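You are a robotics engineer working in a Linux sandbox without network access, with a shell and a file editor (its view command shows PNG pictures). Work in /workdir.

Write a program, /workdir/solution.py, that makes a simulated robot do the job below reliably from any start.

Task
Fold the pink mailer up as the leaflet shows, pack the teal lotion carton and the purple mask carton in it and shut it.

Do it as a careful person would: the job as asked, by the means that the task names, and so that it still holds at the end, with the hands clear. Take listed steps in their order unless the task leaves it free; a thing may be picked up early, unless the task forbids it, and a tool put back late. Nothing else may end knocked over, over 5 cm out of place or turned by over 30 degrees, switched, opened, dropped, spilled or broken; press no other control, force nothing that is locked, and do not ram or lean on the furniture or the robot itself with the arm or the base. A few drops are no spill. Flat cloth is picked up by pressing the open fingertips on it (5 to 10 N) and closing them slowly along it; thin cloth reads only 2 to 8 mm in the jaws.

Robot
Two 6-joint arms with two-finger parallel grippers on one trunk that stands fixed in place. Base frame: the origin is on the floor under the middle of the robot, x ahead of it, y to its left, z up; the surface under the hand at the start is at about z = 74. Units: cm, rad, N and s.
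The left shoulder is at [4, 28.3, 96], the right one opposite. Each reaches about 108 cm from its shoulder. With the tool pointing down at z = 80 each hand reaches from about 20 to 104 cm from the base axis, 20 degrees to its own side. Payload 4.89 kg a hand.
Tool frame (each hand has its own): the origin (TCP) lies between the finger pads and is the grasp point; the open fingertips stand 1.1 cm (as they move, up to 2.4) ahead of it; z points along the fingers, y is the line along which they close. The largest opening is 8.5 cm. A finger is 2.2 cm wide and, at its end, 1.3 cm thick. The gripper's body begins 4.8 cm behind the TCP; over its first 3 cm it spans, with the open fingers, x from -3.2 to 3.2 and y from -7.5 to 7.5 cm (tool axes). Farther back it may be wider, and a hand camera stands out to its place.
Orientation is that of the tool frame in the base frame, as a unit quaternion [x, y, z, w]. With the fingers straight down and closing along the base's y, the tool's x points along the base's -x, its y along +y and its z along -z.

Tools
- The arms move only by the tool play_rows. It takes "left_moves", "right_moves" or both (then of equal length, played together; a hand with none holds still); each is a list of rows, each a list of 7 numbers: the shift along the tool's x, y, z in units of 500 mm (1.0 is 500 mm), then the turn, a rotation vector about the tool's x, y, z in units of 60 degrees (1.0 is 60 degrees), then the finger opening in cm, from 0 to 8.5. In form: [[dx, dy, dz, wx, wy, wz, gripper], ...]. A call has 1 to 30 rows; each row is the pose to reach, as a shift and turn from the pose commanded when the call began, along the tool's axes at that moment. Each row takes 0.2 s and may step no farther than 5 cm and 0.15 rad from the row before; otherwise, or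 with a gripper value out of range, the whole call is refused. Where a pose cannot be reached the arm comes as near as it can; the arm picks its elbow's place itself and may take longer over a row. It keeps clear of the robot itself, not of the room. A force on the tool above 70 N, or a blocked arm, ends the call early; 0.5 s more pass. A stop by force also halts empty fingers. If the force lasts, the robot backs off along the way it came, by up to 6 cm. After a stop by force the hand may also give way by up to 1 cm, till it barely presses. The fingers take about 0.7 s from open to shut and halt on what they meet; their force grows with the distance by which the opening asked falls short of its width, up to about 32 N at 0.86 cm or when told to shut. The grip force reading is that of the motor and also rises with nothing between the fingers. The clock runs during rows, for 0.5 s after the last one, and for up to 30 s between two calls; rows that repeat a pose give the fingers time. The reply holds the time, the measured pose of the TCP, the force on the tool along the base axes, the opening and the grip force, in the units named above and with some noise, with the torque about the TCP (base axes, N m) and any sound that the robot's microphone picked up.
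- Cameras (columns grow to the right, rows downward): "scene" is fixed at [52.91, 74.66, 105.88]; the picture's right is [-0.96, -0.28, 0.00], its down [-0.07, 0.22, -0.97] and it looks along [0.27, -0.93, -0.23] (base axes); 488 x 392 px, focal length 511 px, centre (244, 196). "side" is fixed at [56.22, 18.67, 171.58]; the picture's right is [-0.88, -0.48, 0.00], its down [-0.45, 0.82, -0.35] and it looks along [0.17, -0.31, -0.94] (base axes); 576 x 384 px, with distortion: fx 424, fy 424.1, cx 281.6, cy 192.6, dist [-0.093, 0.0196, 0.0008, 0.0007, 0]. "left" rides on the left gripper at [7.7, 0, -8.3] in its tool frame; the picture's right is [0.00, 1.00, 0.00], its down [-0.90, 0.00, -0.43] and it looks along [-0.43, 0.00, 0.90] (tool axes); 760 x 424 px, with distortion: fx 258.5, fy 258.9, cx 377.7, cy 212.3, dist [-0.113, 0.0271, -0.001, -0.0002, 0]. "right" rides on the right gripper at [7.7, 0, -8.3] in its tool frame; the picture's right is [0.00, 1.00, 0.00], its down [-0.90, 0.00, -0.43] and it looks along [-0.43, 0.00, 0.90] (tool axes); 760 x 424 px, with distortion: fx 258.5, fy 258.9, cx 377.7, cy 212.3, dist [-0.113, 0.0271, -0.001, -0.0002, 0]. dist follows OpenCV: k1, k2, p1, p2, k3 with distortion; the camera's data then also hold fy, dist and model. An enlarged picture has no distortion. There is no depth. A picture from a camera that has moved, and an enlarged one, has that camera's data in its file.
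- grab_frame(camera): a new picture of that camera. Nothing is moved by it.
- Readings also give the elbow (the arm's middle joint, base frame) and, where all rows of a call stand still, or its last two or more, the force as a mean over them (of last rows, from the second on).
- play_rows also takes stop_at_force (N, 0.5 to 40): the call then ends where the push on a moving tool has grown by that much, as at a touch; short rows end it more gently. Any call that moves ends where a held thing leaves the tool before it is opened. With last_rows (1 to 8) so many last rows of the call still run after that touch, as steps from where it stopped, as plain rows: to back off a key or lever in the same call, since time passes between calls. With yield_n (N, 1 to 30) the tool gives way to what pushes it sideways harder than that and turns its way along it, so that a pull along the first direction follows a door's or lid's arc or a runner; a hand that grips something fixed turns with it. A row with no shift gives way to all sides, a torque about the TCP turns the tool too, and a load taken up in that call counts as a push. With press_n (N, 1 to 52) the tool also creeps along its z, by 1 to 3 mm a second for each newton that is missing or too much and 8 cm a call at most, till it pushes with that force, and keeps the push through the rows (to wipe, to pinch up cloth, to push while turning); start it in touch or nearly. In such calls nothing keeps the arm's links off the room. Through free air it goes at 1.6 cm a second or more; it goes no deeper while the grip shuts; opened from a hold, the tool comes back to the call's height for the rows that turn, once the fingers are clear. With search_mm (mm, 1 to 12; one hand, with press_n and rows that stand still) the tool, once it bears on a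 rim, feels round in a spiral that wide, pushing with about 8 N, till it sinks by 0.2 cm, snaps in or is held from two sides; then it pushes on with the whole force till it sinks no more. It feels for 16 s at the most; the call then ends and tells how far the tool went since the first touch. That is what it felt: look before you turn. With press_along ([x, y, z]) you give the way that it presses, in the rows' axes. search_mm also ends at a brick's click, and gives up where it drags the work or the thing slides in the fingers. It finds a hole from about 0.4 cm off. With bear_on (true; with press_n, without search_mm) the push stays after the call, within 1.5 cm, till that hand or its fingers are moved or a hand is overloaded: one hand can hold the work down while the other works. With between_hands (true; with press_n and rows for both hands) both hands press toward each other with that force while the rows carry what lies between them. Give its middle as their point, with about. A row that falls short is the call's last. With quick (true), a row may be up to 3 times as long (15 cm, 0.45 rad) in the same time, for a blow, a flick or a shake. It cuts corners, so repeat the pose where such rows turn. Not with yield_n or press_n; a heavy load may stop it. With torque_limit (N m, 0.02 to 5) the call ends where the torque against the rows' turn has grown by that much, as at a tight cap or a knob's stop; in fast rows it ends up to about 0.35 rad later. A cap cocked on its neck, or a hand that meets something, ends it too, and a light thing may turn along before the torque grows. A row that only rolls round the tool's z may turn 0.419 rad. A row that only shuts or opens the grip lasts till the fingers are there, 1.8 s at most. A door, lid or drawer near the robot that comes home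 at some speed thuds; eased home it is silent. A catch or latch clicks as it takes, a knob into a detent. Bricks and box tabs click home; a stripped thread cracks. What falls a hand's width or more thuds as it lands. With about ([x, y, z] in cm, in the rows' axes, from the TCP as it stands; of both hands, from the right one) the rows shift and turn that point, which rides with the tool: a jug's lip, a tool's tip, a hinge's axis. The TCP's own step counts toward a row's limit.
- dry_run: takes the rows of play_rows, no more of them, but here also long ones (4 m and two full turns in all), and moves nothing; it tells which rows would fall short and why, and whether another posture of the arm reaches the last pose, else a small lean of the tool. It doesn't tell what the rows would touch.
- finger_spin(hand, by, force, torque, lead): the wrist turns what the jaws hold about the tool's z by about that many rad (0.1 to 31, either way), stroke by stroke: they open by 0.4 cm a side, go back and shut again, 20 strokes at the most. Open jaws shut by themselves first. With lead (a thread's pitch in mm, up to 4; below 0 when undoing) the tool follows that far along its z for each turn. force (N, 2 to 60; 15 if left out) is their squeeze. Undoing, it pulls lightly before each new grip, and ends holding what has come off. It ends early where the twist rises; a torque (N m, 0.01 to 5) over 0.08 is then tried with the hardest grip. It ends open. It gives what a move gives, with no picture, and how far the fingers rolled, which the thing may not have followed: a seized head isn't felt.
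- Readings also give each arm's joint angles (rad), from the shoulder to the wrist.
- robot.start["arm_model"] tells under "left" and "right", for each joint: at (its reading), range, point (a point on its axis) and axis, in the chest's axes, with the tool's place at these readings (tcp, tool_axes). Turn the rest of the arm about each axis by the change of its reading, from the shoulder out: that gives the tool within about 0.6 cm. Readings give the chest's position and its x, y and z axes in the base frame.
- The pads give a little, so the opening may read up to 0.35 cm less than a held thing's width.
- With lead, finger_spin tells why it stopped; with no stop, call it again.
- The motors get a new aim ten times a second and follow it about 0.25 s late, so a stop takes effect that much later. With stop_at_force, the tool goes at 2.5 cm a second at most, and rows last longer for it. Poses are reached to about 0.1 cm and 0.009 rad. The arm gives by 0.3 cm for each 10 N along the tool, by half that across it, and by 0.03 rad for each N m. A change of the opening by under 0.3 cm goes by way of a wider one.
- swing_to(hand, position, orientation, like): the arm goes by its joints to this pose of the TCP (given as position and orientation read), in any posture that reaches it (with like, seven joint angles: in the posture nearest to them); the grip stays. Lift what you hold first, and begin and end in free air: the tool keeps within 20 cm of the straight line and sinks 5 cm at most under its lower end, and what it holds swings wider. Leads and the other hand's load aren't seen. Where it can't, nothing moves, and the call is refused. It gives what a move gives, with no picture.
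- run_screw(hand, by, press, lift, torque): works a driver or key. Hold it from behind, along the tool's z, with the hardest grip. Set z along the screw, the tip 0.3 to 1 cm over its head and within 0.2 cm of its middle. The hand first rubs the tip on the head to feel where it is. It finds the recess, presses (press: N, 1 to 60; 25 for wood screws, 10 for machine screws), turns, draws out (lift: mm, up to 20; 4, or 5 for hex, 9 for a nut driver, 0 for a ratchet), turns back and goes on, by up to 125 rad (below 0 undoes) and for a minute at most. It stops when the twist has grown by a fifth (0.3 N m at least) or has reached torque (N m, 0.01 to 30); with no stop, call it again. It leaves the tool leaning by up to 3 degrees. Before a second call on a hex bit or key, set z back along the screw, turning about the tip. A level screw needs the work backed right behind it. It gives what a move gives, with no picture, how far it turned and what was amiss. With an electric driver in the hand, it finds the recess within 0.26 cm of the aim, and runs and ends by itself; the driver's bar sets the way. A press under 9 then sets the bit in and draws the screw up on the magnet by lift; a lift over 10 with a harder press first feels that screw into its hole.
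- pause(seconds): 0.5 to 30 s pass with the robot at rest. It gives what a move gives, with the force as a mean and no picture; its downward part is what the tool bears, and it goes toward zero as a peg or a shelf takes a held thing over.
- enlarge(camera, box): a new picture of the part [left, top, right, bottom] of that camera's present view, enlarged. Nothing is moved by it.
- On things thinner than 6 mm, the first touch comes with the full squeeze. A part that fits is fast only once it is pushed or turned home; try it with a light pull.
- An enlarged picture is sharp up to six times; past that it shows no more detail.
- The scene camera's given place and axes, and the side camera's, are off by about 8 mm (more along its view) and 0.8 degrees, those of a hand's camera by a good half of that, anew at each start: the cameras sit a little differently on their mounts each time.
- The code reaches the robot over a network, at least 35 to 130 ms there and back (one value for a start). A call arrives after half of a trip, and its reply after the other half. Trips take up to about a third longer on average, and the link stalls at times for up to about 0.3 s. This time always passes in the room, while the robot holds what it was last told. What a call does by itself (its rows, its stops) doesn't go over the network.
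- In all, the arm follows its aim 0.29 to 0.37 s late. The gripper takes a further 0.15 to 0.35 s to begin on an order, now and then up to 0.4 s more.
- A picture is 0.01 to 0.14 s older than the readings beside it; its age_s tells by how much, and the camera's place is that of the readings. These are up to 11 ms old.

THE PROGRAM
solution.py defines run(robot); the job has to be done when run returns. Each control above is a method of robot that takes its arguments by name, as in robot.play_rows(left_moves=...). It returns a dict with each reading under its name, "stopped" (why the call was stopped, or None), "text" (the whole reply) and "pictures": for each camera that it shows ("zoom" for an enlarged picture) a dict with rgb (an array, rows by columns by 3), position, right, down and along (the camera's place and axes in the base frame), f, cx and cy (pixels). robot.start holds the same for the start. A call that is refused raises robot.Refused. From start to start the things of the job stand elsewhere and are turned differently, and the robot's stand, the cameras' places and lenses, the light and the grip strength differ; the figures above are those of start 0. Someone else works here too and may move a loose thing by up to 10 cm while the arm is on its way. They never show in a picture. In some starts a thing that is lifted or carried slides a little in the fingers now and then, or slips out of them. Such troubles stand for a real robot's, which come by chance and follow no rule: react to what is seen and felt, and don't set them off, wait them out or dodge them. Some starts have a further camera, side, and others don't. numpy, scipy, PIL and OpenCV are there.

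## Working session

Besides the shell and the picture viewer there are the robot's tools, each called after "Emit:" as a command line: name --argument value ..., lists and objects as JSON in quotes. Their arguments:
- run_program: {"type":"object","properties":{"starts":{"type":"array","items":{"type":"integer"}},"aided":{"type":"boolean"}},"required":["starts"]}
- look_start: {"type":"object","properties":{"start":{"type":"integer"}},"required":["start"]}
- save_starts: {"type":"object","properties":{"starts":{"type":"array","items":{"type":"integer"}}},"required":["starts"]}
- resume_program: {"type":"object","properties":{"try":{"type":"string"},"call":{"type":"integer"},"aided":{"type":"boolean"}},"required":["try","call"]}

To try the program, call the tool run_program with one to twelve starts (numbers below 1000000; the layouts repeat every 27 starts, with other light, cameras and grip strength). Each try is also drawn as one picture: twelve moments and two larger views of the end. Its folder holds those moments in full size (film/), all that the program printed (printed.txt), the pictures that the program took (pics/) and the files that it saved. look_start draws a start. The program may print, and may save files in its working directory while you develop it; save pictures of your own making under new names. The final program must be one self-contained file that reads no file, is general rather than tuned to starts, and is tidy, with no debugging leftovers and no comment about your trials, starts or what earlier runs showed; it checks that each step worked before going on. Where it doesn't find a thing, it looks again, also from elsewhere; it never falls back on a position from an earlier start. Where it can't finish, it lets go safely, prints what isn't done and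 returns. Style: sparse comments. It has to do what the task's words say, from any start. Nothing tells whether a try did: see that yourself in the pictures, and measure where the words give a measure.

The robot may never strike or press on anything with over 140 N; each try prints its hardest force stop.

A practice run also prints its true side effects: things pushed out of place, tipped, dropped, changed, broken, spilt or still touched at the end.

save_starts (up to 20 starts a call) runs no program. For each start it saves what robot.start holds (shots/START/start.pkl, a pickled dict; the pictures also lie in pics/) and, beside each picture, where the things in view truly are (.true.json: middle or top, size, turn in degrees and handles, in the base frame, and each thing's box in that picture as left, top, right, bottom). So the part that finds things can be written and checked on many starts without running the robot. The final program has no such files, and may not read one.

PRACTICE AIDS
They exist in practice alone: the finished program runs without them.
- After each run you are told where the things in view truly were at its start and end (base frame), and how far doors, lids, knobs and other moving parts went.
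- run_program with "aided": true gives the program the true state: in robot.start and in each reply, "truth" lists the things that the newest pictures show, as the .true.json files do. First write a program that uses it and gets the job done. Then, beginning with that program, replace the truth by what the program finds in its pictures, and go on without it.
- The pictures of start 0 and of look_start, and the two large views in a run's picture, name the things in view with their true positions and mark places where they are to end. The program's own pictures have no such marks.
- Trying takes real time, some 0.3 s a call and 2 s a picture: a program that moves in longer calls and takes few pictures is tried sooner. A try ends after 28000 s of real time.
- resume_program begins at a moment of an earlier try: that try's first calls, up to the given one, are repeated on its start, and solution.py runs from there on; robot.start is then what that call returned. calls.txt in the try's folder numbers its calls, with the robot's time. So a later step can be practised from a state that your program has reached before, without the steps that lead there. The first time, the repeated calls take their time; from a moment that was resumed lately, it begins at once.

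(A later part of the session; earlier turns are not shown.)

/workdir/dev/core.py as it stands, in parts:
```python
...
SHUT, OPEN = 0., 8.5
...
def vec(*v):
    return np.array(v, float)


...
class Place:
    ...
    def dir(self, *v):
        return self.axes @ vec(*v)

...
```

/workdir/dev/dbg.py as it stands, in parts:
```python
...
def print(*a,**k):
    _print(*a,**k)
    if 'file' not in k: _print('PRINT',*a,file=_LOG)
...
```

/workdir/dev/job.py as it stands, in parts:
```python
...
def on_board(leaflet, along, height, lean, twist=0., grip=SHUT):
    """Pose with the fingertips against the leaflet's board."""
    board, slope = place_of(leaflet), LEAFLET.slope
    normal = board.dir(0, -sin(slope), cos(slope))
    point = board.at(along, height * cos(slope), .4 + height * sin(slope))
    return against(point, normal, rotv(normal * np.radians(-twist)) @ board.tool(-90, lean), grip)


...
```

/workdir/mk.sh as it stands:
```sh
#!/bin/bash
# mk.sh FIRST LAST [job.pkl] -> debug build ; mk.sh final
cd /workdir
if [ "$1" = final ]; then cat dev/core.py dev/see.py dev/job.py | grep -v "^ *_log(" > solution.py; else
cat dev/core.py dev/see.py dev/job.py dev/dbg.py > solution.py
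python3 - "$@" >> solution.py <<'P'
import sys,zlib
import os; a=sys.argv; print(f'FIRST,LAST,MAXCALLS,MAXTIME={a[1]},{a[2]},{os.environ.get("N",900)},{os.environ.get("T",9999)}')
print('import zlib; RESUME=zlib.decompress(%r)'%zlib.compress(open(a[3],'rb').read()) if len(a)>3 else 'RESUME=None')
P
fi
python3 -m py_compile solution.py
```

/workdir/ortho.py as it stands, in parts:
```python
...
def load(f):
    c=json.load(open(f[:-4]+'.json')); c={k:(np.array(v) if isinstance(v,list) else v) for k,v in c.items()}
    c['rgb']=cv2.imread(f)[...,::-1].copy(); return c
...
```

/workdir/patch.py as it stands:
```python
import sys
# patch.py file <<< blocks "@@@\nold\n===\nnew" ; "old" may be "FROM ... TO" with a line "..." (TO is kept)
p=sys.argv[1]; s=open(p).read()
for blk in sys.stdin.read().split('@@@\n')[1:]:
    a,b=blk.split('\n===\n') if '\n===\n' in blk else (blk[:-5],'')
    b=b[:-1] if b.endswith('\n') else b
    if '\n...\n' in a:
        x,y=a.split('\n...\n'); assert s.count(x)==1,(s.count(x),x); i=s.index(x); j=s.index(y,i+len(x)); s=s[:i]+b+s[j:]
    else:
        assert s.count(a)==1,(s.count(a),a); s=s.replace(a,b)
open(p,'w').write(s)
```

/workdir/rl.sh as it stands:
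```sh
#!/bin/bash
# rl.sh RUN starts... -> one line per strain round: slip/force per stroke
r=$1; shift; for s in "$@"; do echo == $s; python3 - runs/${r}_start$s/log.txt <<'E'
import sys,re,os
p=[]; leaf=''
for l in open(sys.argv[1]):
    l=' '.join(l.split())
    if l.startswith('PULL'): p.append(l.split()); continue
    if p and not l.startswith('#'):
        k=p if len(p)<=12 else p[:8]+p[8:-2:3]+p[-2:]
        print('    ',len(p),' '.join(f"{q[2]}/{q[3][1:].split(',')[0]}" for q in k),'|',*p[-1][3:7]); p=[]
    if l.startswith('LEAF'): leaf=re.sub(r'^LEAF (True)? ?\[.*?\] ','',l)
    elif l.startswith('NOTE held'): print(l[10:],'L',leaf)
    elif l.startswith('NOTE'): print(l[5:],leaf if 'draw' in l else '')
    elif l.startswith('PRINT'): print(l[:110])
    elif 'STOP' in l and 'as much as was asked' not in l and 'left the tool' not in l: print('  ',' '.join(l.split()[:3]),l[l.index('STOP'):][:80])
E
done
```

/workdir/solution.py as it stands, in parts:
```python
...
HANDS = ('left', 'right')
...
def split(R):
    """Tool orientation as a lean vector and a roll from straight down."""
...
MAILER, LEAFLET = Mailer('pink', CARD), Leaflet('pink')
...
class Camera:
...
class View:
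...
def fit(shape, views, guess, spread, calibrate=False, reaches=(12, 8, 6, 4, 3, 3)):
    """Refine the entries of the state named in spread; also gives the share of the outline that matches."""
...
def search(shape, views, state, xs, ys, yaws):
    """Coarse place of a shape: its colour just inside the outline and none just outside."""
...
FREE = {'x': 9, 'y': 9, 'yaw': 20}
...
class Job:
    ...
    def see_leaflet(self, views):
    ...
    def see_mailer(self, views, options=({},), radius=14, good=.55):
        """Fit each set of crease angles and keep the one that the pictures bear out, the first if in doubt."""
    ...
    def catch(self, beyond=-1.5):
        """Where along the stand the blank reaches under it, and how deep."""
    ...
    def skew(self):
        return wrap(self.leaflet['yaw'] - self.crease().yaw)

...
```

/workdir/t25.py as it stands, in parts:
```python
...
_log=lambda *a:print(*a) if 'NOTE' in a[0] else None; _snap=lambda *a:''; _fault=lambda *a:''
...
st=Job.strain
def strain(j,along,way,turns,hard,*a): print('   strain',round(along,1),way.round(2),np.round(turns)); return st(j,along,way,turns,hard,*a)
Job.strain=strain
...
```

```bash
cd /workdir && for d in runs/07[0-3]_start*; do s=${d##*start}; if [ $((s%27)) = 0 ]; then r=${d#runs/}; r=${r%%_*}; ./rl.sh $r $s | grep -v "^hard\|^soft\|slide:\|^board" | cut -c1-200 | head -14; fi; done
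```

```text
== 108
draw front 11.5 [0. 0.] [100.32 -0.59] -88.6 [-2.4 3.7]
draw front -2.1 [ 0.01 -0.01] [86.36 0.56] -85.1 [-2.7 3.9]
right t 82 [61. -3.] [-4.5 -0.2] skew -24 [ 3.7 28.2] str 56 L [89.57 1.43] -84.2 [-3.1 4. ]
regrip 
     6 6:0.9/8 6:1.7/13 6:2.4/19 6:3.7/16 6:5.7/1 6:6.9/0 | P0,0,0,-0 g0.30 M0.0 A0,1
right t 109 [57. -9.] [ 3.9 -0.6] skew 6 None str 56 L [90.27 6.99] -54.5 None
PRINT The mailer is folded, packed and shut.
== 135
draw front 11.5 [0. 0.] [100.30 -0.67] -88.8 [-2.5 3.7]
draw front -2.0 [0.02 0. ] [86.48 0.50] -84.8 [-2.7 3.8]
right t 81 [61. -3.] [-4.2 -0.1] skew -25 [ 3.7 28.2] str 56 L [89.34 1.81] -84.1 [-3. 4.]
     8 0:0.9/9 0:1.8/11 0:2.2/23 0:2.5/33 0:2.7/38 0:3.0/40 8:5.6/1 15:6.7/1 | P1,1,-1,2 g0.26 M-0.1 A0,1
right t 104 [54. -4.] [-5.1 -0.1] skew -25 None str 56 L [90.14 2.14] -84.8 None
== 216
draw front 11.5 [0. 0.] [100.34 -0.55] -88.5 [-2.5 3.7]
draw front -1.7 [ 0.02 -0.02] [86.61 0.88] -85.5 [-2.5 3.8]
right t 79 [61. -3.] [-2.3 -0.2] skew 0 [-2. 26.3] str 56 L [86.21 6.23] -58.5 [-5.3 5.3]
regrip 
     9 8:0.8/9 10:1.7/13 10:2.5/18 10:3.5/20 10:4.9/14 10:6.2/11 10:7.5/8 18:8.5/9 25:9.6/10 | P10,10,4,10 g0.33 M-0.1 A-3,0
right t 112 [ 57. -14.] [ 3.8 -0.4] skew -37 [ 5.6 30.3] str 56 L [84.74 11.02] -95.3 [10.4 1.4]
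regrip 
     9 8:0.6/12 10:1.1/23 10:1.7/28 10:2.1/35 10:2.5/37 10:2.8/38 10:3.0/40 18:5.7/0 26:6.7/1 | P1,0,-0,1 g0.25 M-0.1 A0,1
right t 148 [ 54. -10.] [-5.7 -0.2] skew -24 None str 56 L [89.38 10.26] -81.6 None
PRINT The mailer is folded, packed and shut.
```

```bash
cd /workdir && cat > t26.py <<'E'
import json,sys,glob
from PIL import Image
exec(open('solution.py').read())
d=sys.argv[1]
def view(n):
    j=json.load(open(f'{d}/pics/{n}.json')); j['rgb']=np.array(Image.open(f'{d}/pics/{n}.png').convert('RGB')); return j
j0={h:view('000_'+h) for h in HANDS}
print({k:v for k,v in view('062_left').items() if k!='rgb'})
E
python3 t26.py runs/075_start270; grep -n "class View" -A24 dev/see.py; sed -n 69,77p dev/job.py; sed -n 88,115p dev/job.py; python3 - <<'E'
from PIL import Image
d='/workdir/runs/075_start270/pics/'
n=['062_left','093_left','116_left','481_left']
im=Image.new('RGB',(1520,848))
for i,k in enumerate(n): im.paste(Image.open(d+k+'.png'),(760*(i%2),424*(i//2)))
im.save('/workdir/m.png')
E
```

```text
{'position': [65.64, 17.44, 98.16], 'right': [-0.026, 0.9215, -0.3874], 'down': [0.7355, 0.2801, 0.6168], 'along': [0.677, -0.2689, -0.6851], 'f': 258.5, 'cx': 377.7, 'cy': 212.3, 'fy': 258.9, 'dist': [-0.113, 0.0271, -0.001, -0.0002, 0], 'model': 'radial', 'age_s': 0.052}
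140:class View:
141-    def __init__(self, picture, camera):
142-        self.camera, self.position = camera, vec(*picture['position'])
143-        self.axes = np.array([picture['right'], picture['down'], picture['along']], float).T
144-        self.lens = picture['f'], picture.get('fy', picture['f']), picture['cx'], picture['cy'], *picture.get('dist', [0] * 5)
145-        rgb = cv2.GaussianBlur(picture['rgb'].astype(np.float32), (0, 0), .6)
146-        if camera.white is None:
147-            tint = np.log((rgb + 8) / (rgb[..., 1:2] + 8))
148-            grey = (np.abs(tint).max(2) < .22) & (rgb[..., 1] > np.median(rgb[..., 1]))
149-            camera.white = np.median(rgb[grey], axis=0)
150-        r, g, b = cv2.split(rgb / camera.white)
151-        self.light, self.red, self.blue = (r + g + b) / 3, np.log((r + .05) / (g + .05)), np.log((b + .05) / (g + .05))
152-        dark = cv2.morphologyEx((np.maximum(np.maximum(r, g), b) < .3).astype(np.uint8), cv2.MORPH_OPEN, np.ones((7, 7)))
153-        dark &= (np.abs(self.red) < .3) & (np.abs(self.blue) < .3)
154-        self.hidden = cv2.dilate(cv2.morphologyEx(dark, cv2.MORPH_CLOSE, np.ones((15, 15))), np.ones((5, 5))).astype(np.float32)
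155-        self.colours = {
156-            'pink': (ramp(self.red, .1, .2) * ramp(self.red, .95, .8) * ramp(self.blue, .34, .24), r - g),
157-            'teal': (filled(ramp(self.red, -.25, -.55) * ramp(np.abs(self.blue), .4, .3)), (g - r) / (self.light + .6)),
158-            'purple': (filled(ramp(self.blue - .3 * np.abs(self.red), .1, .24) * ramp(self.red, -.16, -.06) * ramp(self.red, .9, .7)),
159-                       (b - g) / (self.light + .6))}
160-
161-    def project(self, points):
162-        fx, fy, cx, cy, k1, k2, p1, p2, k3 = self.lens
163-        mount = self.camera.mount
164-        axes, origin = self.axes @ rotv(mount[3:]), self.position + self.axes @ mount[:3]
class Job:
    def __init__(self, robot):
        self.robot, self.arms = robot, Arms(robot)
        self.cameras = {h: Camera() for h in HANDS}
        self.top, self.cartons, self.strength, self.jolts, self.speed, self.seen = 74., {}, 56, 0, np.zeros(3), 0.
        self.spot = self.mailer = self.leaflet = self.taken = self.grasp = self.wall = None

    # Looking

    def survey(self):
        """Find the blank, calibrate both hand cameras on its outline, then find the rest."""
        anywhere = {'x': 78, 'y': 0, 'z': self.top, 'yaw': 0}
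        for stops in (SURVEY, SECOND_SURVEY, SURVEY):
            views = self.tour(stops)
            for camera in self.cameras.values():
                camera.mount = np.zeros(6)
            guess = search(MAILER, views, anywhere, np.arange(52, 102, 2.5), np.arange(-40, 41, 2.5), np.arange(0, 360, 10))
            self.mailer, quality = fit(MAILER, views, guess, FREE, calibrate=True)
            self.edge = table_edge(views, self.top)
            if quality > .65 and self.edge:
                break
        else:
            raise Trouble('the flat mailer or the table edge is not found')
        self.see_leaflet(views)
        self.home = self.leaflet and dict(self.leaflet)
        known = Plan.cover(MAILER, self.mailer)
        for carton in (TEAL, PURPLE):
            self.cartons[carton] = anywhere
            self.find_carton(carton, views)
            known |= Plan.cover(carton, self.cartons[carton])
        self.clutter = Plan.clutter(views, self.top, known) & (Plan.x > self.edge + 1)
        blocked = Plan.y[self.clutter & (Plan.x < self.edge + 28) & (Plan.distance(known) > 4)]
        right, left = blocked[blocked < -15].max(initial=-75), blocked[blocked > 15].min(initial=75)
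        centre = np.clip(0, right + 41, left - 41) if left - right > 82 else (left + right) / 2
        self.spot = Place([self.edge + 7.6, centre, self.top], -90)
        self.reversed = Place([max(self.edge + 12.5, 72.5), centre, self.top], 90)
```

View /workdir/m.png

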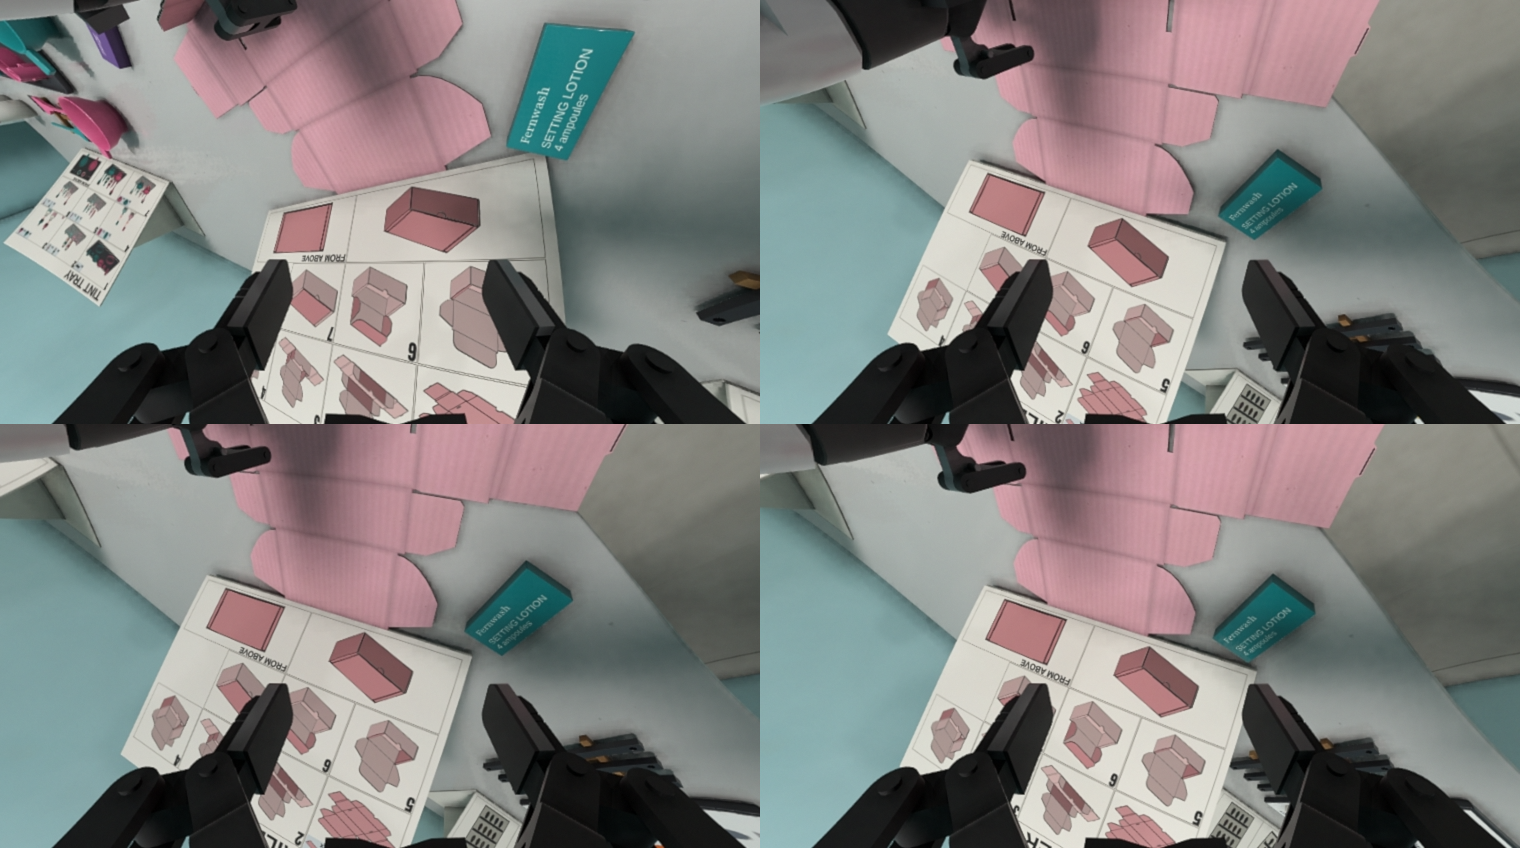

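```bash
cd /workdir; grep -n -i "lever" dev/job_v6[6-9].py dev/job_v7[01].py | cut -c1-220 | head -20
```

```text
dev/job_v66.py:536:    def work_loose(self, wall, levers):
dev/job_v66.py:537:        """Twisting walks the card out; under the stand's corner it only creeps; a hooked tab needs leverage."""
dev/job_v66.py:541:            lever = -self.grasp.side * next(levers)
dev/job_v66.py:542:            _log('  NOTE lever', round(tab, 1), lever)
dev/job_v66.py:543:            self.strain(tab + (lever if abs(tab + lever) < 21 else -lever), 90, dwells=(2, 2))
dev/job_v66.py:558:        along, depths, levers = self.catch()[0], [], itertools.cycle((11, 15, 19))
dev/job_v66.py:575:            self.work_loose(wall, levers)
dev/job_v67.py:560:        """Twisting walks the card out, with more leverage where it stalls; under the stand's corner it only creeps."""
dev/job_v67.py:566:            _log('  NOTE lever')
dev/job_v68.py:562:        """Twisting walks the card out; a flap must stay askew, and once it sits square in the joint it needs a long lever."""
dev/job_v68.py:564:        lever = hard and wall == 'front' and abs(skew) < 7
dev/job_v68.py:565:        place = Place(self.crease(wall).at(-side * HANDLES[wall], 0, 0), self.crease(wall).yaw) if lever else self.handle(wall)
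dev/job_v68.py:569:        _log('  NOTE', 'lever' if lever else 'hard' if hard else 'soft')
dev/job_v68.py:570:        if lever:
dev/job_v69.py:568:        """Twisting walks the card out; a flap must stay askew, and once it sits square in the joint it needs a long lever."""
dev/job_v69.py:570:        lever = hard and abs(skew) < (7 if wall == 'front' else 4)
dev/job_v69.py:571:        hard &= lever or wall == 'front'
dev/job_v69.py:572:        place = Place(self.crease(wall).at(-side * HANDLES[wall], 0, 0), self.crease(wall).yaw) if lever else self.handle(wall)
dev/job_v69.py:576:        _log('  NOTE', 'lever' if lever else 'hard' if hard else 'soft')
dev/job_v69.py:577:        if lever:
```

```bash
cd /workdir && cat > t26.py <<'E'
import json,sys,glob,os
from PIL import Image
exec(open('solution.py').read())
d=sys.argv[1]
def pic(n):
    j=json.load(open(f'{d}/pics/{n}.json')); j['rgb']=np.array(Image.open(f'{d}/pics/{n}.png').convert('RGB')); return j
names=sorted(os.path.basename(p)[:-4] for p in glob.glob(d+'/pics/*.png') if not os.path.basename(p).startswith('000'))
j=Job.__new__(Job); j.cameras={h:Camera() for h in HANDS}; j.top=74.; j.edge=58; j.leaflet=None
class A: last={'time':0}
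j.arms=A; j.wall=sys.argv[2]
V=lambda n:View(pic(n),j.cameras[n.split('_')[1]])
views=[V(n) for n in names[:6]]
g=search(MAILER,views,{'x':78,'y':0,'z':74,'yaw':0},np.arange(52,102,2.5),np.arange(-40,41,2.5),np.arange(0,360,10))
j.mailer,q=fit(MAILER,views,g,FREE,calibrate=True); j.see_leaflet(views)
for n in names[6:]:
    v=[V(n)]
    if int(n[:3])>=int(sys.argv[3]): j.mailer[j.wall]=100
    a=j.see_mailer(v,good=.4); b=j.see_leaflet(v)
    print(n,a,b,'M',*[round(j.mailer[k],1) for k in('x','y','yaw')],'L',*[round(j.leaflet[k],1) for k in('x','y','yaw')],'skew',round(j.skew()),j.catch() and np.round(j.catch(),1))
E
timeout 200 python3 t26.py runs/075_start270 front 62
```

```text
015_left True True M 77.7 -5.1 298.7 L 100.7 -0.6 -89.9 skew -29 [-2.5  3.2]
029_left True True M 77.7 -4.9 297.9 L 100.6 -0.7 -89.3 skew -27 [-2.4  3.3]
030_right True True M 77.9 -4.9 297.9 L 100.2 -0.4 -90.0 skew -28 [-2.1  3.9]
032_left True True M 77.8 -5.0 297.8 L 100.2 -0.4 -89.4 skew -27 [-2.4  3.8]
033_right True True M 78.0 -4.7 297.7 L 100.9 -0.0 -88.6 skew -26 [-1.9  3.4]
042_left True True M 64.3 -5.0 300.3 L 86.6 0.3 -84.9 skew -25 [-2.8  3.8]
043_right True True M 64.5 -5.0 300.5 L 86.7 0.6 -85.3 skew -26 [-2.3  3.8]
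046_left True True M 64.3 -5.0 300.1 L 86.7 0.3 -84.9 skew -25 [-2.8  3.8]
047_right True True M 64.2 -4.8 300.0 L 87.0 0.9 -84.1 skew -24 [-2.1  3.4]
062_left True True M 66.5 -2.2 299.9 L 87.1 4.5 -59.7 skew 0 [-6.4  5.3]
093_left True True M 66.0 -2.9 301.4 L 87.6 5.4 -58.3 skew 0 [-6.2  3.8]
116_left True True M 65.4 -3.3 301.8 L 86.5 5.2 -57.9 skew 0 [-5.9  4.1]
181_left True True M 65.5 -3.3 302.1 L 86.2 5.9 -57.7 skew 0 [-5.2  4.1]
243_left True True M 65.5 -3.2 302.5 L 85.8 6.6 -57.2 skew 0 [-4.6  4.2]
304_left True True M 65.5 -3.1 302.7 L 85.4 7.3 -57.0 skew 0 [-4.   4.2]
363_left True True M 65.5 -3.0 303.0 L 85.0 8.0 -56.6 skew 0 [-3.4  4.2]
422_left True True M 65.5 -2.9 303.3 L 84.7 8.7 -56.3 skew 0 [-2.8  4.2]
481_left True True M 65.6 -2.8 303.8 L 84.3 9.4 -55.8 skew 0 [-2.3  4.2]
485_left True True M 66.3 -2.3 303.9 L 85.3 9.0 -56.2 skew 0 [0.8 4.5]
486_right True True M 66.5 -2.3 303.9 L 85.4 11.0 -54.6 skew 1 [-1.6  3.5]
488_left True True M 66.4 -2.3 303.9 L 84.6 9.6 -55.9 skew 0 [-2.3  4.8]
489_right True True M 66.4 -2.3 303.8 L 84.7 10.5 -56.0 skew 0 [-1.5  4.1]
495_left True False M 82.4 -1.5 291.0 L 84.7 10.5 -56.0 skew 13 [ 6.8 18.4]
496_right True False M 83.0 -1.2 292.1 L 84.7 10.5 -56.0 skew 12 [ 6.8 19.1]
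```

```bash
cd /workdir && for f in $(grep -l "NOTE lever" runs/06[7-9]_start*/log.txt runs/070_start*/log.txt 2>/dev/null); do d=$(basename $(dirname $f)); s=${d##*start}; echo "#### L$((s%27))"; ./rl.sh ${d%%_*} $s | grep -v "slide:\|^draw\|STOP" | grep -B2 -A2 "^lever" | cut -c1-170 | head -11; done | head -120; sed -n 567,590p dev/job_v69.py
```

```text
#### L22
     12 0:-0.0/23 0:0.1/35 0:0.2/43 8:0.0/46 0:0.2/47 -8:0.2/53 0:0.2/55 8:0.1/57 0:0.2/54 -8:0.2/56 0:0.2/56 0:0.2/56 | P56,-55,-9,10 g3.80 M-0.8 A6
right t 478 [56. 6.] [-1. -1.] skew 1 [-2. 27.1] str 56 L [83.87 3.58] -102.0 [2.8 4.6]
lever 
     9 0:1.3/2 0:1.7/12 0:2.3/21 0:2.7/32 0:2.9/36 0:3.1/40 0:3.2/45 0:3.4/50 0:6.0/14 | P14,-18,-5,6 g5.34 M-0.6 A3
right t 513 [50. 7.] [ 1.9 -5. ] skew 1 [-2. 27.7] str 48 L [82.75 -0.30] -113.4 [2.5 4. ]
#### L4
     11 -5:0.4/16 -5:0.6/30 -5:0.9/39 -13:1.4/37 -21:1.8/37 -29:2.3/36 -30:3.3/28 -22:3.2/45 -30:3.6/37 -22:3.3/49 -16:2.9/50 | P50,-54,3,16 g0.54 M-2.2 A-5
left t 186 [53. -2.] [0.9 0.1] skew -22 [ 3.8 35. ] str 44 L [86.01 -13.48] -125.6 [-0.2 2.2]
lever 
     7 0:0.9/8 0:1.8/11 0:2.8/12 0:3.9/13 0:4.9/14 0:6.0/14 0:6.9/18 | P18,-18,1,12 g0.34 M0.7 A-3
left t 210 [49. -0.] [-0.1 -0.1] skew 19 [-1.7 33.6] str 44 L [82.54 -12.71] -85.2 [-5.5 4.3]
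#### L6
     17 0:-0.1/23 0:0.1/35 0:0.2/42 -8:0.6/37 -14:0.7/47 -6:0.8/49 2:0.7/54 10:0.4/60 14:0.3/55 -10:0.5/57 2:0.5/57 -0:0.5/55 -0:0.5/57 | P57,-57,-6,12 g3.63 M-1.6 A1
right t 278 [57. -4.] [-1.5 -0.2] skew 0 [-2. 27.9] str 56 L [85.42 0.72] -69.2 [-6.2 3.8]
lever 
     9 0:1.0/7 0:1.3/18 0:1.7/30 0:1.9/34 0:2.0/39 0:2.2/43 0:2.3/50 0:2.3/55 0:2.5/55 | P55,-51,-7,13 g3.39 M-2.4 A9
right t 316 [55. -5.] [-0.1 -0.3] skew 0 [-2. 27.4] str 56 L [82.73 -3.44] -79.4 [-5.6 4.2]
--
right t 362 [55. -3.] [-1.1 -0.2] skew 0 [-2. 27.7] str 56 L [82.45 -7.68] -89.8 [-5.5 4. ]
regrip 
lever 
     10 0:1.4/1 0:2.2/5 0:2.6/16 0:3.1/26 0:3.2/32 0:3.3/36 0:3.5/41 0:3.6/46 0:3.7/51 0:3.9/54 | P54,-50,-5,12 g3.54 M-2.3 A9
right t 413 [52. -2.] [-0.8 -0.4] skew 0 [-2. 27.5] str 56 L [79.52 -7.68] -92.7 [-5.2 4.2]
#### L4
left t 126 [56. -6.] [-2.2 -0.1] skew 1 [-2. 31.2] str 56 L [85.83 -17.16] -95.9 [-7.3 5.9]
regrip 
lever 
     9 0:0.2/18 0:0.7/29 0:0.7/36 0:0.9/41 0:1.0/48 0:1.3/52 0:1.4/58 0:1.5/61 0:1.8/59 | P59,45,-5,17 g0.42 M0.3 A0,25
left t 181 [ 56. -11.] [ 2.7 -0.3] skew 1 [-2. 31.2] str 56 L [86.85 -16.94] -94.5 [-8. 5.9]
lever 
     9 0:0.3/17 0:0.8/28 0:1.0/33 0:1.0/39 0:1.3/44 0:1.3/51 0:1.4/57 0:1.6/59 0:1.7/61 | P61,43,-6,19 g0.38 M0.3 A2,25
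left t 224 [ 56. -11.] [ 2.7 -0.4] skew 1 [-2. 31.2] str 56 L [86.98 -17.25] -93.8 [-8.7 5.9]
lever 
     9 0:0.2/19 0:0.5/32 0:0.8/35 0:0.8/43 0:1.0/48 0:1.2/53 0:1.3/59 0:1.4/61 0:1.7/59 | P59,44,-4,19 g0.38 M0.3 A2,25
left t 268 [ 56. -11.] [ 2.7 -0.4] skew 1 [-2. 31.2] str 56 L [87.08 -17.59] -93.1 [-9.4 5.9]
#### L13
left t 525 [63. 2.] [-2.7 -0.3] skew 2 [-5.4 28.2] str 30 L [98.37 0.01] -130.2 [19.5 3.5]
regrip 
lever 
     5 0:0.1/21 0:0.1/39 0:0.0/47 0:0.0/48 0:0.2/47 | P47,19,1,12 g0.32 M0.1 A-4,27
left t 572 [58. -4.] [ 4.9 -0.2] skew 1 [-5.4 27.6] str 30 L [97.50 -1.14] -131.4 [18.8 4.1]
lever 
     5 0:0.1/20 0:0.1/39 0:-0.0/48 0:0.1/47 0:0.2/46 | P46,17,1,12 g0.27 M0.1 A-5,24
left t 612 [58. -4.] [ 4.9 -0.4] skew 1 [-5.4 27.5] str 30 L [97.44 -1.54] -131.8 [18.6 4.1]
lever 
     4 0:0.1/21 0:-0.2/44 0:-0.2/47 0:-0.1/46 | P46,15,2,11 g0.30 M0.1 A-5,26
left t 649 [58. -4.] [ 4.8 -0.3] skew 1 [-5.4 27.5] str 30 L [97.38 -1.61] -131.8 [18.6 4.1]
#### L14
left t 180 [58. 27.] [-2.6 -0.1] skew 1 [-0. 37.5] str 34 L [90.69 8.71] -116.3 [ 2. -0.4]
regrip 
lever 
     9 0:0.5/14 0:0.9/25 0:1.2/29 0:1.3/35 0:1.5/40 0:1.6/46 0:1.8/49 0:1.9/50 0:1.9/53 | P53,36,-6,17 g0.32 M0.5 A0,25
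left t 237 [66. 22.] [ 2.5 -0.2] skew 2 [-0. 37.6] str 34 L [101.22 9.21] -115.1 [ 1.8 -0.4]
lever 
     9 0:0.5/15 0:0.9/26 0:1.1/30 0:1.3/36 0:1.6/39 0:1.7/46 0:1.7/50 0:1.8/51 0:1.9/50 | P50,37,-3,17 g0.38 M0.5 A2,27
left t 281 [66. 22.] [ 2.4 -0.2] skew 1 [-0. 37.6] str 34 L [101.29 9.38] -114.4 [ 1.6 -0.4]
lever 
     9 0:0.5/15 0:0.8/27 0:1.0/32 0:1.2/37 0:1.4/42 0:1.7/45 0:1.7/51 0:1.8/51 0:1.9/51 | P51,39,-4,16 g0.36 M0.5 A-2,27
left t 325 [66. 22.] [ 2.4 -0.4] skew 2 [-0. 37.5] str 34 L [101.39 9.40] -113.9 [ 1.4 -0.4]
#### L4
left t 119 [56. -6.] [-2.3 -0.2] skew 1 [-2. 31.2] str 34 L [86.20 -17.17] -95.2 [-7.6 5.9]
regrip 
lever 
     8 0:0.3/18 0:0.6/30 0:0.7/37 0:0.9/41 0:1.3/43 0:1.4/50 0:1.5/51 0:1.7/50 | P50,35,-5,17 g0.35 M0.2 A2,27
left t 167 [ 55. -11.] [ 2.4 -0.5] skew 1 [-2. 31.2] str 34 L [86.74 -17.18] -93.8 [-8.2 5.9]
lever 
     7 0:0.2/19 0:0.5/32 0:0.8/35 0:0.9/41 0:1.1/47 0:1.1/51 0:1.3/51 | P51,34,-4,18 g0.36 M0.2 A1,26
left t 207 [ 55. -11.] [ 2.4 -0.4] skew 1 [-2. 31.2] str 34 L [86.76 -17.42] -93.3 [-8.7 5.9]
lever 
     8 0:0.3/17 0:0.7/28 0:0.9/33 0:0.9/42 0:1.1/46 0:1.2/50 0:1.3/50 0:1.6/49 | P49,36,-4,16 g0.39 M0.3 A2,24
left t 248 [ 55. -11.] [ 2.3 -0.6] skew 1 [-2. 31.2] str 34 L [86.93 -17.62] -92.5 [-9.3 5.9]
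#### L14
left t 168 [57. 27.] [-1.8 -0.4] skew 2 [-0. 37.5] str 56 L [90.91 9.91] -116.3 [ 2.3 -0.4]
regrip 
lever 
     11 0:0.5/14 0:0.9/26 0:1.0/31 0:1.2/37 0:1.4/42 0:1.5/48 0:1.7/52 0:2.0/57 0:2.0/61 0:2.1/60 0:2.2/61 | P61,48,-2,14 g0.32 M0.6 A-0,26
left t 226 [66. 23.] [ 2.4 -0.4] skew 2 [-0. 37.6] str 56 L [101.51 10.23] -115.1 [ 2.1 -0.4]
lever 
     10 0:0.3/18 0:0.7/29 0:0.8/34 0:1.0/40 0:1.1/46 0:1.3/51 0:1.5/56 0:1.7/58 0:1.8/61 0:1.9/60 | P60,48,-5,14 g0.32 M0.6 A1,26
left t 271 [66. 23.] [ 2.4 -0.5] skew 1 [-0. 37.6] str 56 L [101.64 10.23] -114.6 [ 1.8 -0.4]
lever 
     10 0:0.4/16 0:0.8/27 0:1.0/32 0:1.1/38 0:1.2/44 0:1.4/49 0:1.6/54 0:1.7/60 0:1.8/61 0:1.9/61 | P61,47,-5,15 g0.32 M0.6 A-0,25
left t 316 [66. 23.] [ 2.3 -0.6] skew 1 [-0. 37.6] str 56 L [101.76 10.28] -114.1 [ 1.6 -0.4]
#### L4
left t 136 [55. -7.] [-1.9 -0. ] skew 1 [-2. 31.2] str 56 L [85.82 -15.58] -92.4 [-7.3 5.9]
regrip 
lever 
     10 0:0.4/16 0:0.6/30 0:0.8/34 0:1.2/37 0:1.2/45 0:1.3/52 0:1.5/56 0:1.5/61 0:1.7/59 0:1.9/59 | P59,43,-6,21 g0.35 M0.3 A2,27
left t 190 [ 56. -11.] [2.4 0.1] skew 1 [-2. 31.2] str 56 L [86.96 -15.71] -91.2 [-8. 5.9]
lever 
     10 0:0.3/18 0:0.6/30 0:0.6/38 0:0.8/43 0:1.0/48 0:1.1/54 0:1.3/59 0:1.6/57 0:1.6/63 0:1.8/60 | P60,47,-8,21 g0.35 M0.3 A3,26
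left t 235 [ 56. -11.] [ 2.3 -0. ] skew 1 [-2. 31.2] str 56 L [87.10 -16.07] -90.4 [-8.7 5.9]
lever 
     10 0:0.3/18 0:0.5/32 0:0.7/37 0:1.0/41 0:1.1/46 0:1.2/52 0:1.4/57 0:1.5/61 0:1.7/59 0:1.8/61 | P61,43,-7,21 g0.39 M0.3 A-0,27
left t 279 [ 56. -11.] [ 2.3 -0. ] skew 1 [-2. 31.2] str 56 L [87.14 -16.46] -89.7 [-9.4 5.9]
#### L18
left t 154 [55. -9.] [-0.9 -0.6] skew -2 [ 1.2 34.6] str 56 L [93.43 -2.58] -107.0 [18.6 2.6]
regrip 
lever 
     8 0:0.2/20 0:0.4/34 0:0.4/42 0:0.6/46 0:0.6/55 0:0.7/59 0:0.9/62 0:1.2/61 | P61,46,-2,20 g0.29 M-0.0 A2,26
left t 206 [ 56. -13.] [ 2.4 -0.5] skew -1 [ 1.3 34.5] str 56 L [94.79 -2.27] -105.2 [18.6 2.6]
lever 
     8 0:0.2/20 0:0.3/35 0:0.4/42 0:0.4/50 0:0.5/56 0:0.6/60 0:0.7/62 0:1.1/60 | P60,45,-2,21 g0.33 M0.0 A2,28
left t 248 [ 56. -13.] [ 2.6 -0.6] skew 0 [ 1.3 34.8] str 56 L [95.02 -2.05] -104.5 [18.7 2.2]
lever 
     8 0:0.2/18 0:0.5/32 0:0.5/40 0:0.6/46 0:0.7/53 0:0.8/59 0:1.0/62 0:1.2/62 | P62,48,-0,20 g0.25 M-0.0 A1,25
left t 290 [ 56. -13.] [ 2.9 -0.6] skew 0 [ 1.3 35. ] str 56 L [95.33 -2.01] -104.7 [18.8 2.1]
#### L6
     12 -8:0.7/11 -9:0.8/9 -17:0.8/10 -19:0.8/9 -11:1.0/7 -6:1.0/7 -14:0.8/10 -19:0.8/10 -11:0.9/8 -6:0.9/8 -14:0.7/11 -19:0.8/10 | P10,10,-3,7 g0.83 M0.4 A4,1
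left t 116 [56. -3.] [ 3.5 -0.1] skew 5 [-2. 27.] str 30 L [84.19 -3.03] -101.0 [2.2 4.9]
lever 
     2 0:0.9/7 0:2.1/7 | P7,1,-0,6 g0.33 M-0.1 A2,28
left t 130 [56. -3.] [ 3.6 -0.2] skew 8 [-1.9 27.5] str 30 L [84.67 -3.65] -99.1 [2.4 4.6]
--
left t 152 [58. 1.] [-1.3 -0.1] skew -3 [ 2. 27.3] str 30 L [84.72 -5.71] -111.5 [5.6 4.5]
regrip 
lever 
     3 0:0.8/10 0:2.1/7 0:3.1/9 | P9,1,-1,8 g0.32 M0.0 A-1,48
left t 175 [56. -6.] [ 5.7 -0.2] skew 6 [-1.9 27.2] str 30 L [84.39 -4.80] -101.6 [1.7 4.8]
    def work_loose(self, wall, hard):
        """Twisting walks the card out; a flap must stay askew, and once it sits square in the joint it needs a long lever."""
        side, board, skew = self.grasp.side, place_of(self.leaflet), self.skew(wall)
        lever = hard and abs(skew) < (7 if wall == 'front' else 4)
        hard &= lever or wall == 'front'
        place = Place(self.crease(wall).at(-side * HANDLES[wall], 0, 0), self.crease(wall).yaw) if lever else self.handle(wall)
        if not near(place, self.grasp, 2, 7) or not .15 < self.arms.opening(HAND[side]) < .6:
            self.retake_wall(place.on(side))
            _log('  NOTE regrip')
        _log('  NOTE', 'lever' if lever else 'hard' if hard else 'soft')
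        if lever:
            along = np.clip(board.local(place.origin)[0] - (12.5 if wall == 'front' else 19) * side, -18.5, 18.5)
            return self.strain(along, unit((board.at(along, 0, 0) - place.origin) * [1, 1, 0]), (0, 0, 0), hard, SHUT)
        way = unit((self.catch_point() - self.grasp.origin) * [1, 1, 0])
        square = np.degrees(np.arcsin(np.cross(board.dir(0, 1, 0), way)[2]))
        swing = np.copysign(20 if self.hook() else 14, square)
        turns = square + vec(-np.clip(square, -11, 11), *(swing, -swing) * (5 if hard else 2), 0)
        if wall == 'front':
            turns = np.copysign(np.maximum((skew + turns) * np.sign(skew), 10), skew) - skew
        self.strain(np.clip(self.catch()[0], -15.5, 15.5), way, turns, hard)

    def pull_free(self):
        """One hand holds the blank by the wall opposite the catch while the other works the stand off it."""
        arms, wall = self.arms, next((wall for wall in HANDLES if self.mailer.get(wall)), self.far_wall())
```

```bash
cd /workdir && cp dev/job.py dev/job_v75.py && python3 patch.py dev/job.py <<'E'
@@@
    def reach_board(self, along, turns, way, hard):
===
    def reach_board(self, along, turns, way, hard, grip):
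@@@
on_board(self.leaflet, along, height, lean, twist * side, OPEN), vec(-nearer, 0, 0)
===
on_board(self.leaflet, along, height, lean, twist * side, grip), vec(-nearer, 0, 0)
@@@
    def strain(self, along, way, turns, hard):
===
    def strain(self, along, way, turns, hard, grip=OPEN):
@@@
self.reach_board(along, turns, way, hard))
===
self.reach_board(along, turns, way, hard, grip))
@@@
        square = np.degrees(np.arcsin(np.cross(board.dir(0, 1, 0), way)[2]))
===
        if hard and abs(self.catch()[0]) > 18:
            _log('  NOTE corner')
            return self.strain(np.clip(self.catch()[0], -19.6, 19.6), way, np.zeros(6), hard, SHUT)
        square = np.degrees(np.arcsin(np.cross(board.dir(0, 1, 0), way)[2]))
@@@
        """Twisting the stand to and fro under a steady pull walks the card out of its joint."""
===
        """Twisting the stand to and fro under a steady pull walks the card out; at the stand's end there is no room to twist."""
E
sed -n '/def steps/,/^def run/p' dev/job.py; grep -n "FIRST\|LAST" dev/dbg.py; sed -n '/^def against/,/^$/p' dev/core.py; sed -i 's/def strain(j,along,way,turns,hard,\*a)/def strain(j,along,way,turns,hard,*a)/' t25.py; T=760 ./mk.sh 0 0 && timeout 100 python3 t25.py 2>&1 | tail -3
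```

```text
    def steps(self):
        yield 'find the things', self.survey
        for wall in ('back', 'front'):
            yield f'fold the {wall} wall up', lambda: self.raise_wall(wall)
        for side in (1, -1):
            yield f'fold the {HAND[side]} ears in', lambda: self.turn_ears_in(side)
        for side in (-1, 1):
            yield f'lock the {HAND[side]} side wall', lambda: self.lock_side(side)
        for carton in (TEAL, PURPLE):
            yield f'pack the {carton.name}', lambda: self.pack(carton)
        for side in (1, -1):
            yield f'fold the {HAND[side]} wing in', lambda: self.turn_wing_in(side)
        yield 'shut the lid', self.close


def run(robot):
73:            if FIRST<=k<=LAST:
75:        _save(job,LAST+1)
def against(point, normal, R, grip=SHUT):
    """Pose in which the fingertips just touch the face with this outward normal."""
    x, y, z = np.abs(normal @ R)
    return tip(point + normal * (1.1 * x + grip / 2 * y + max(.75 * y, 1.3 * y - .6 * z)), R, grip)

  NOTE board 0 23 -6.0
6 SystemExit() 127.80000000000003
ears ok
```

```bash
cd /workdir && T=760 ./mk.sh 0 1 && tail -3 solution.py | cut -c1-100
```

```text
    _run(_Spy(robot))
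FIRST,LAST,MAXCALLS,MAXTIME=0,1,900,760
RESUME=None
```

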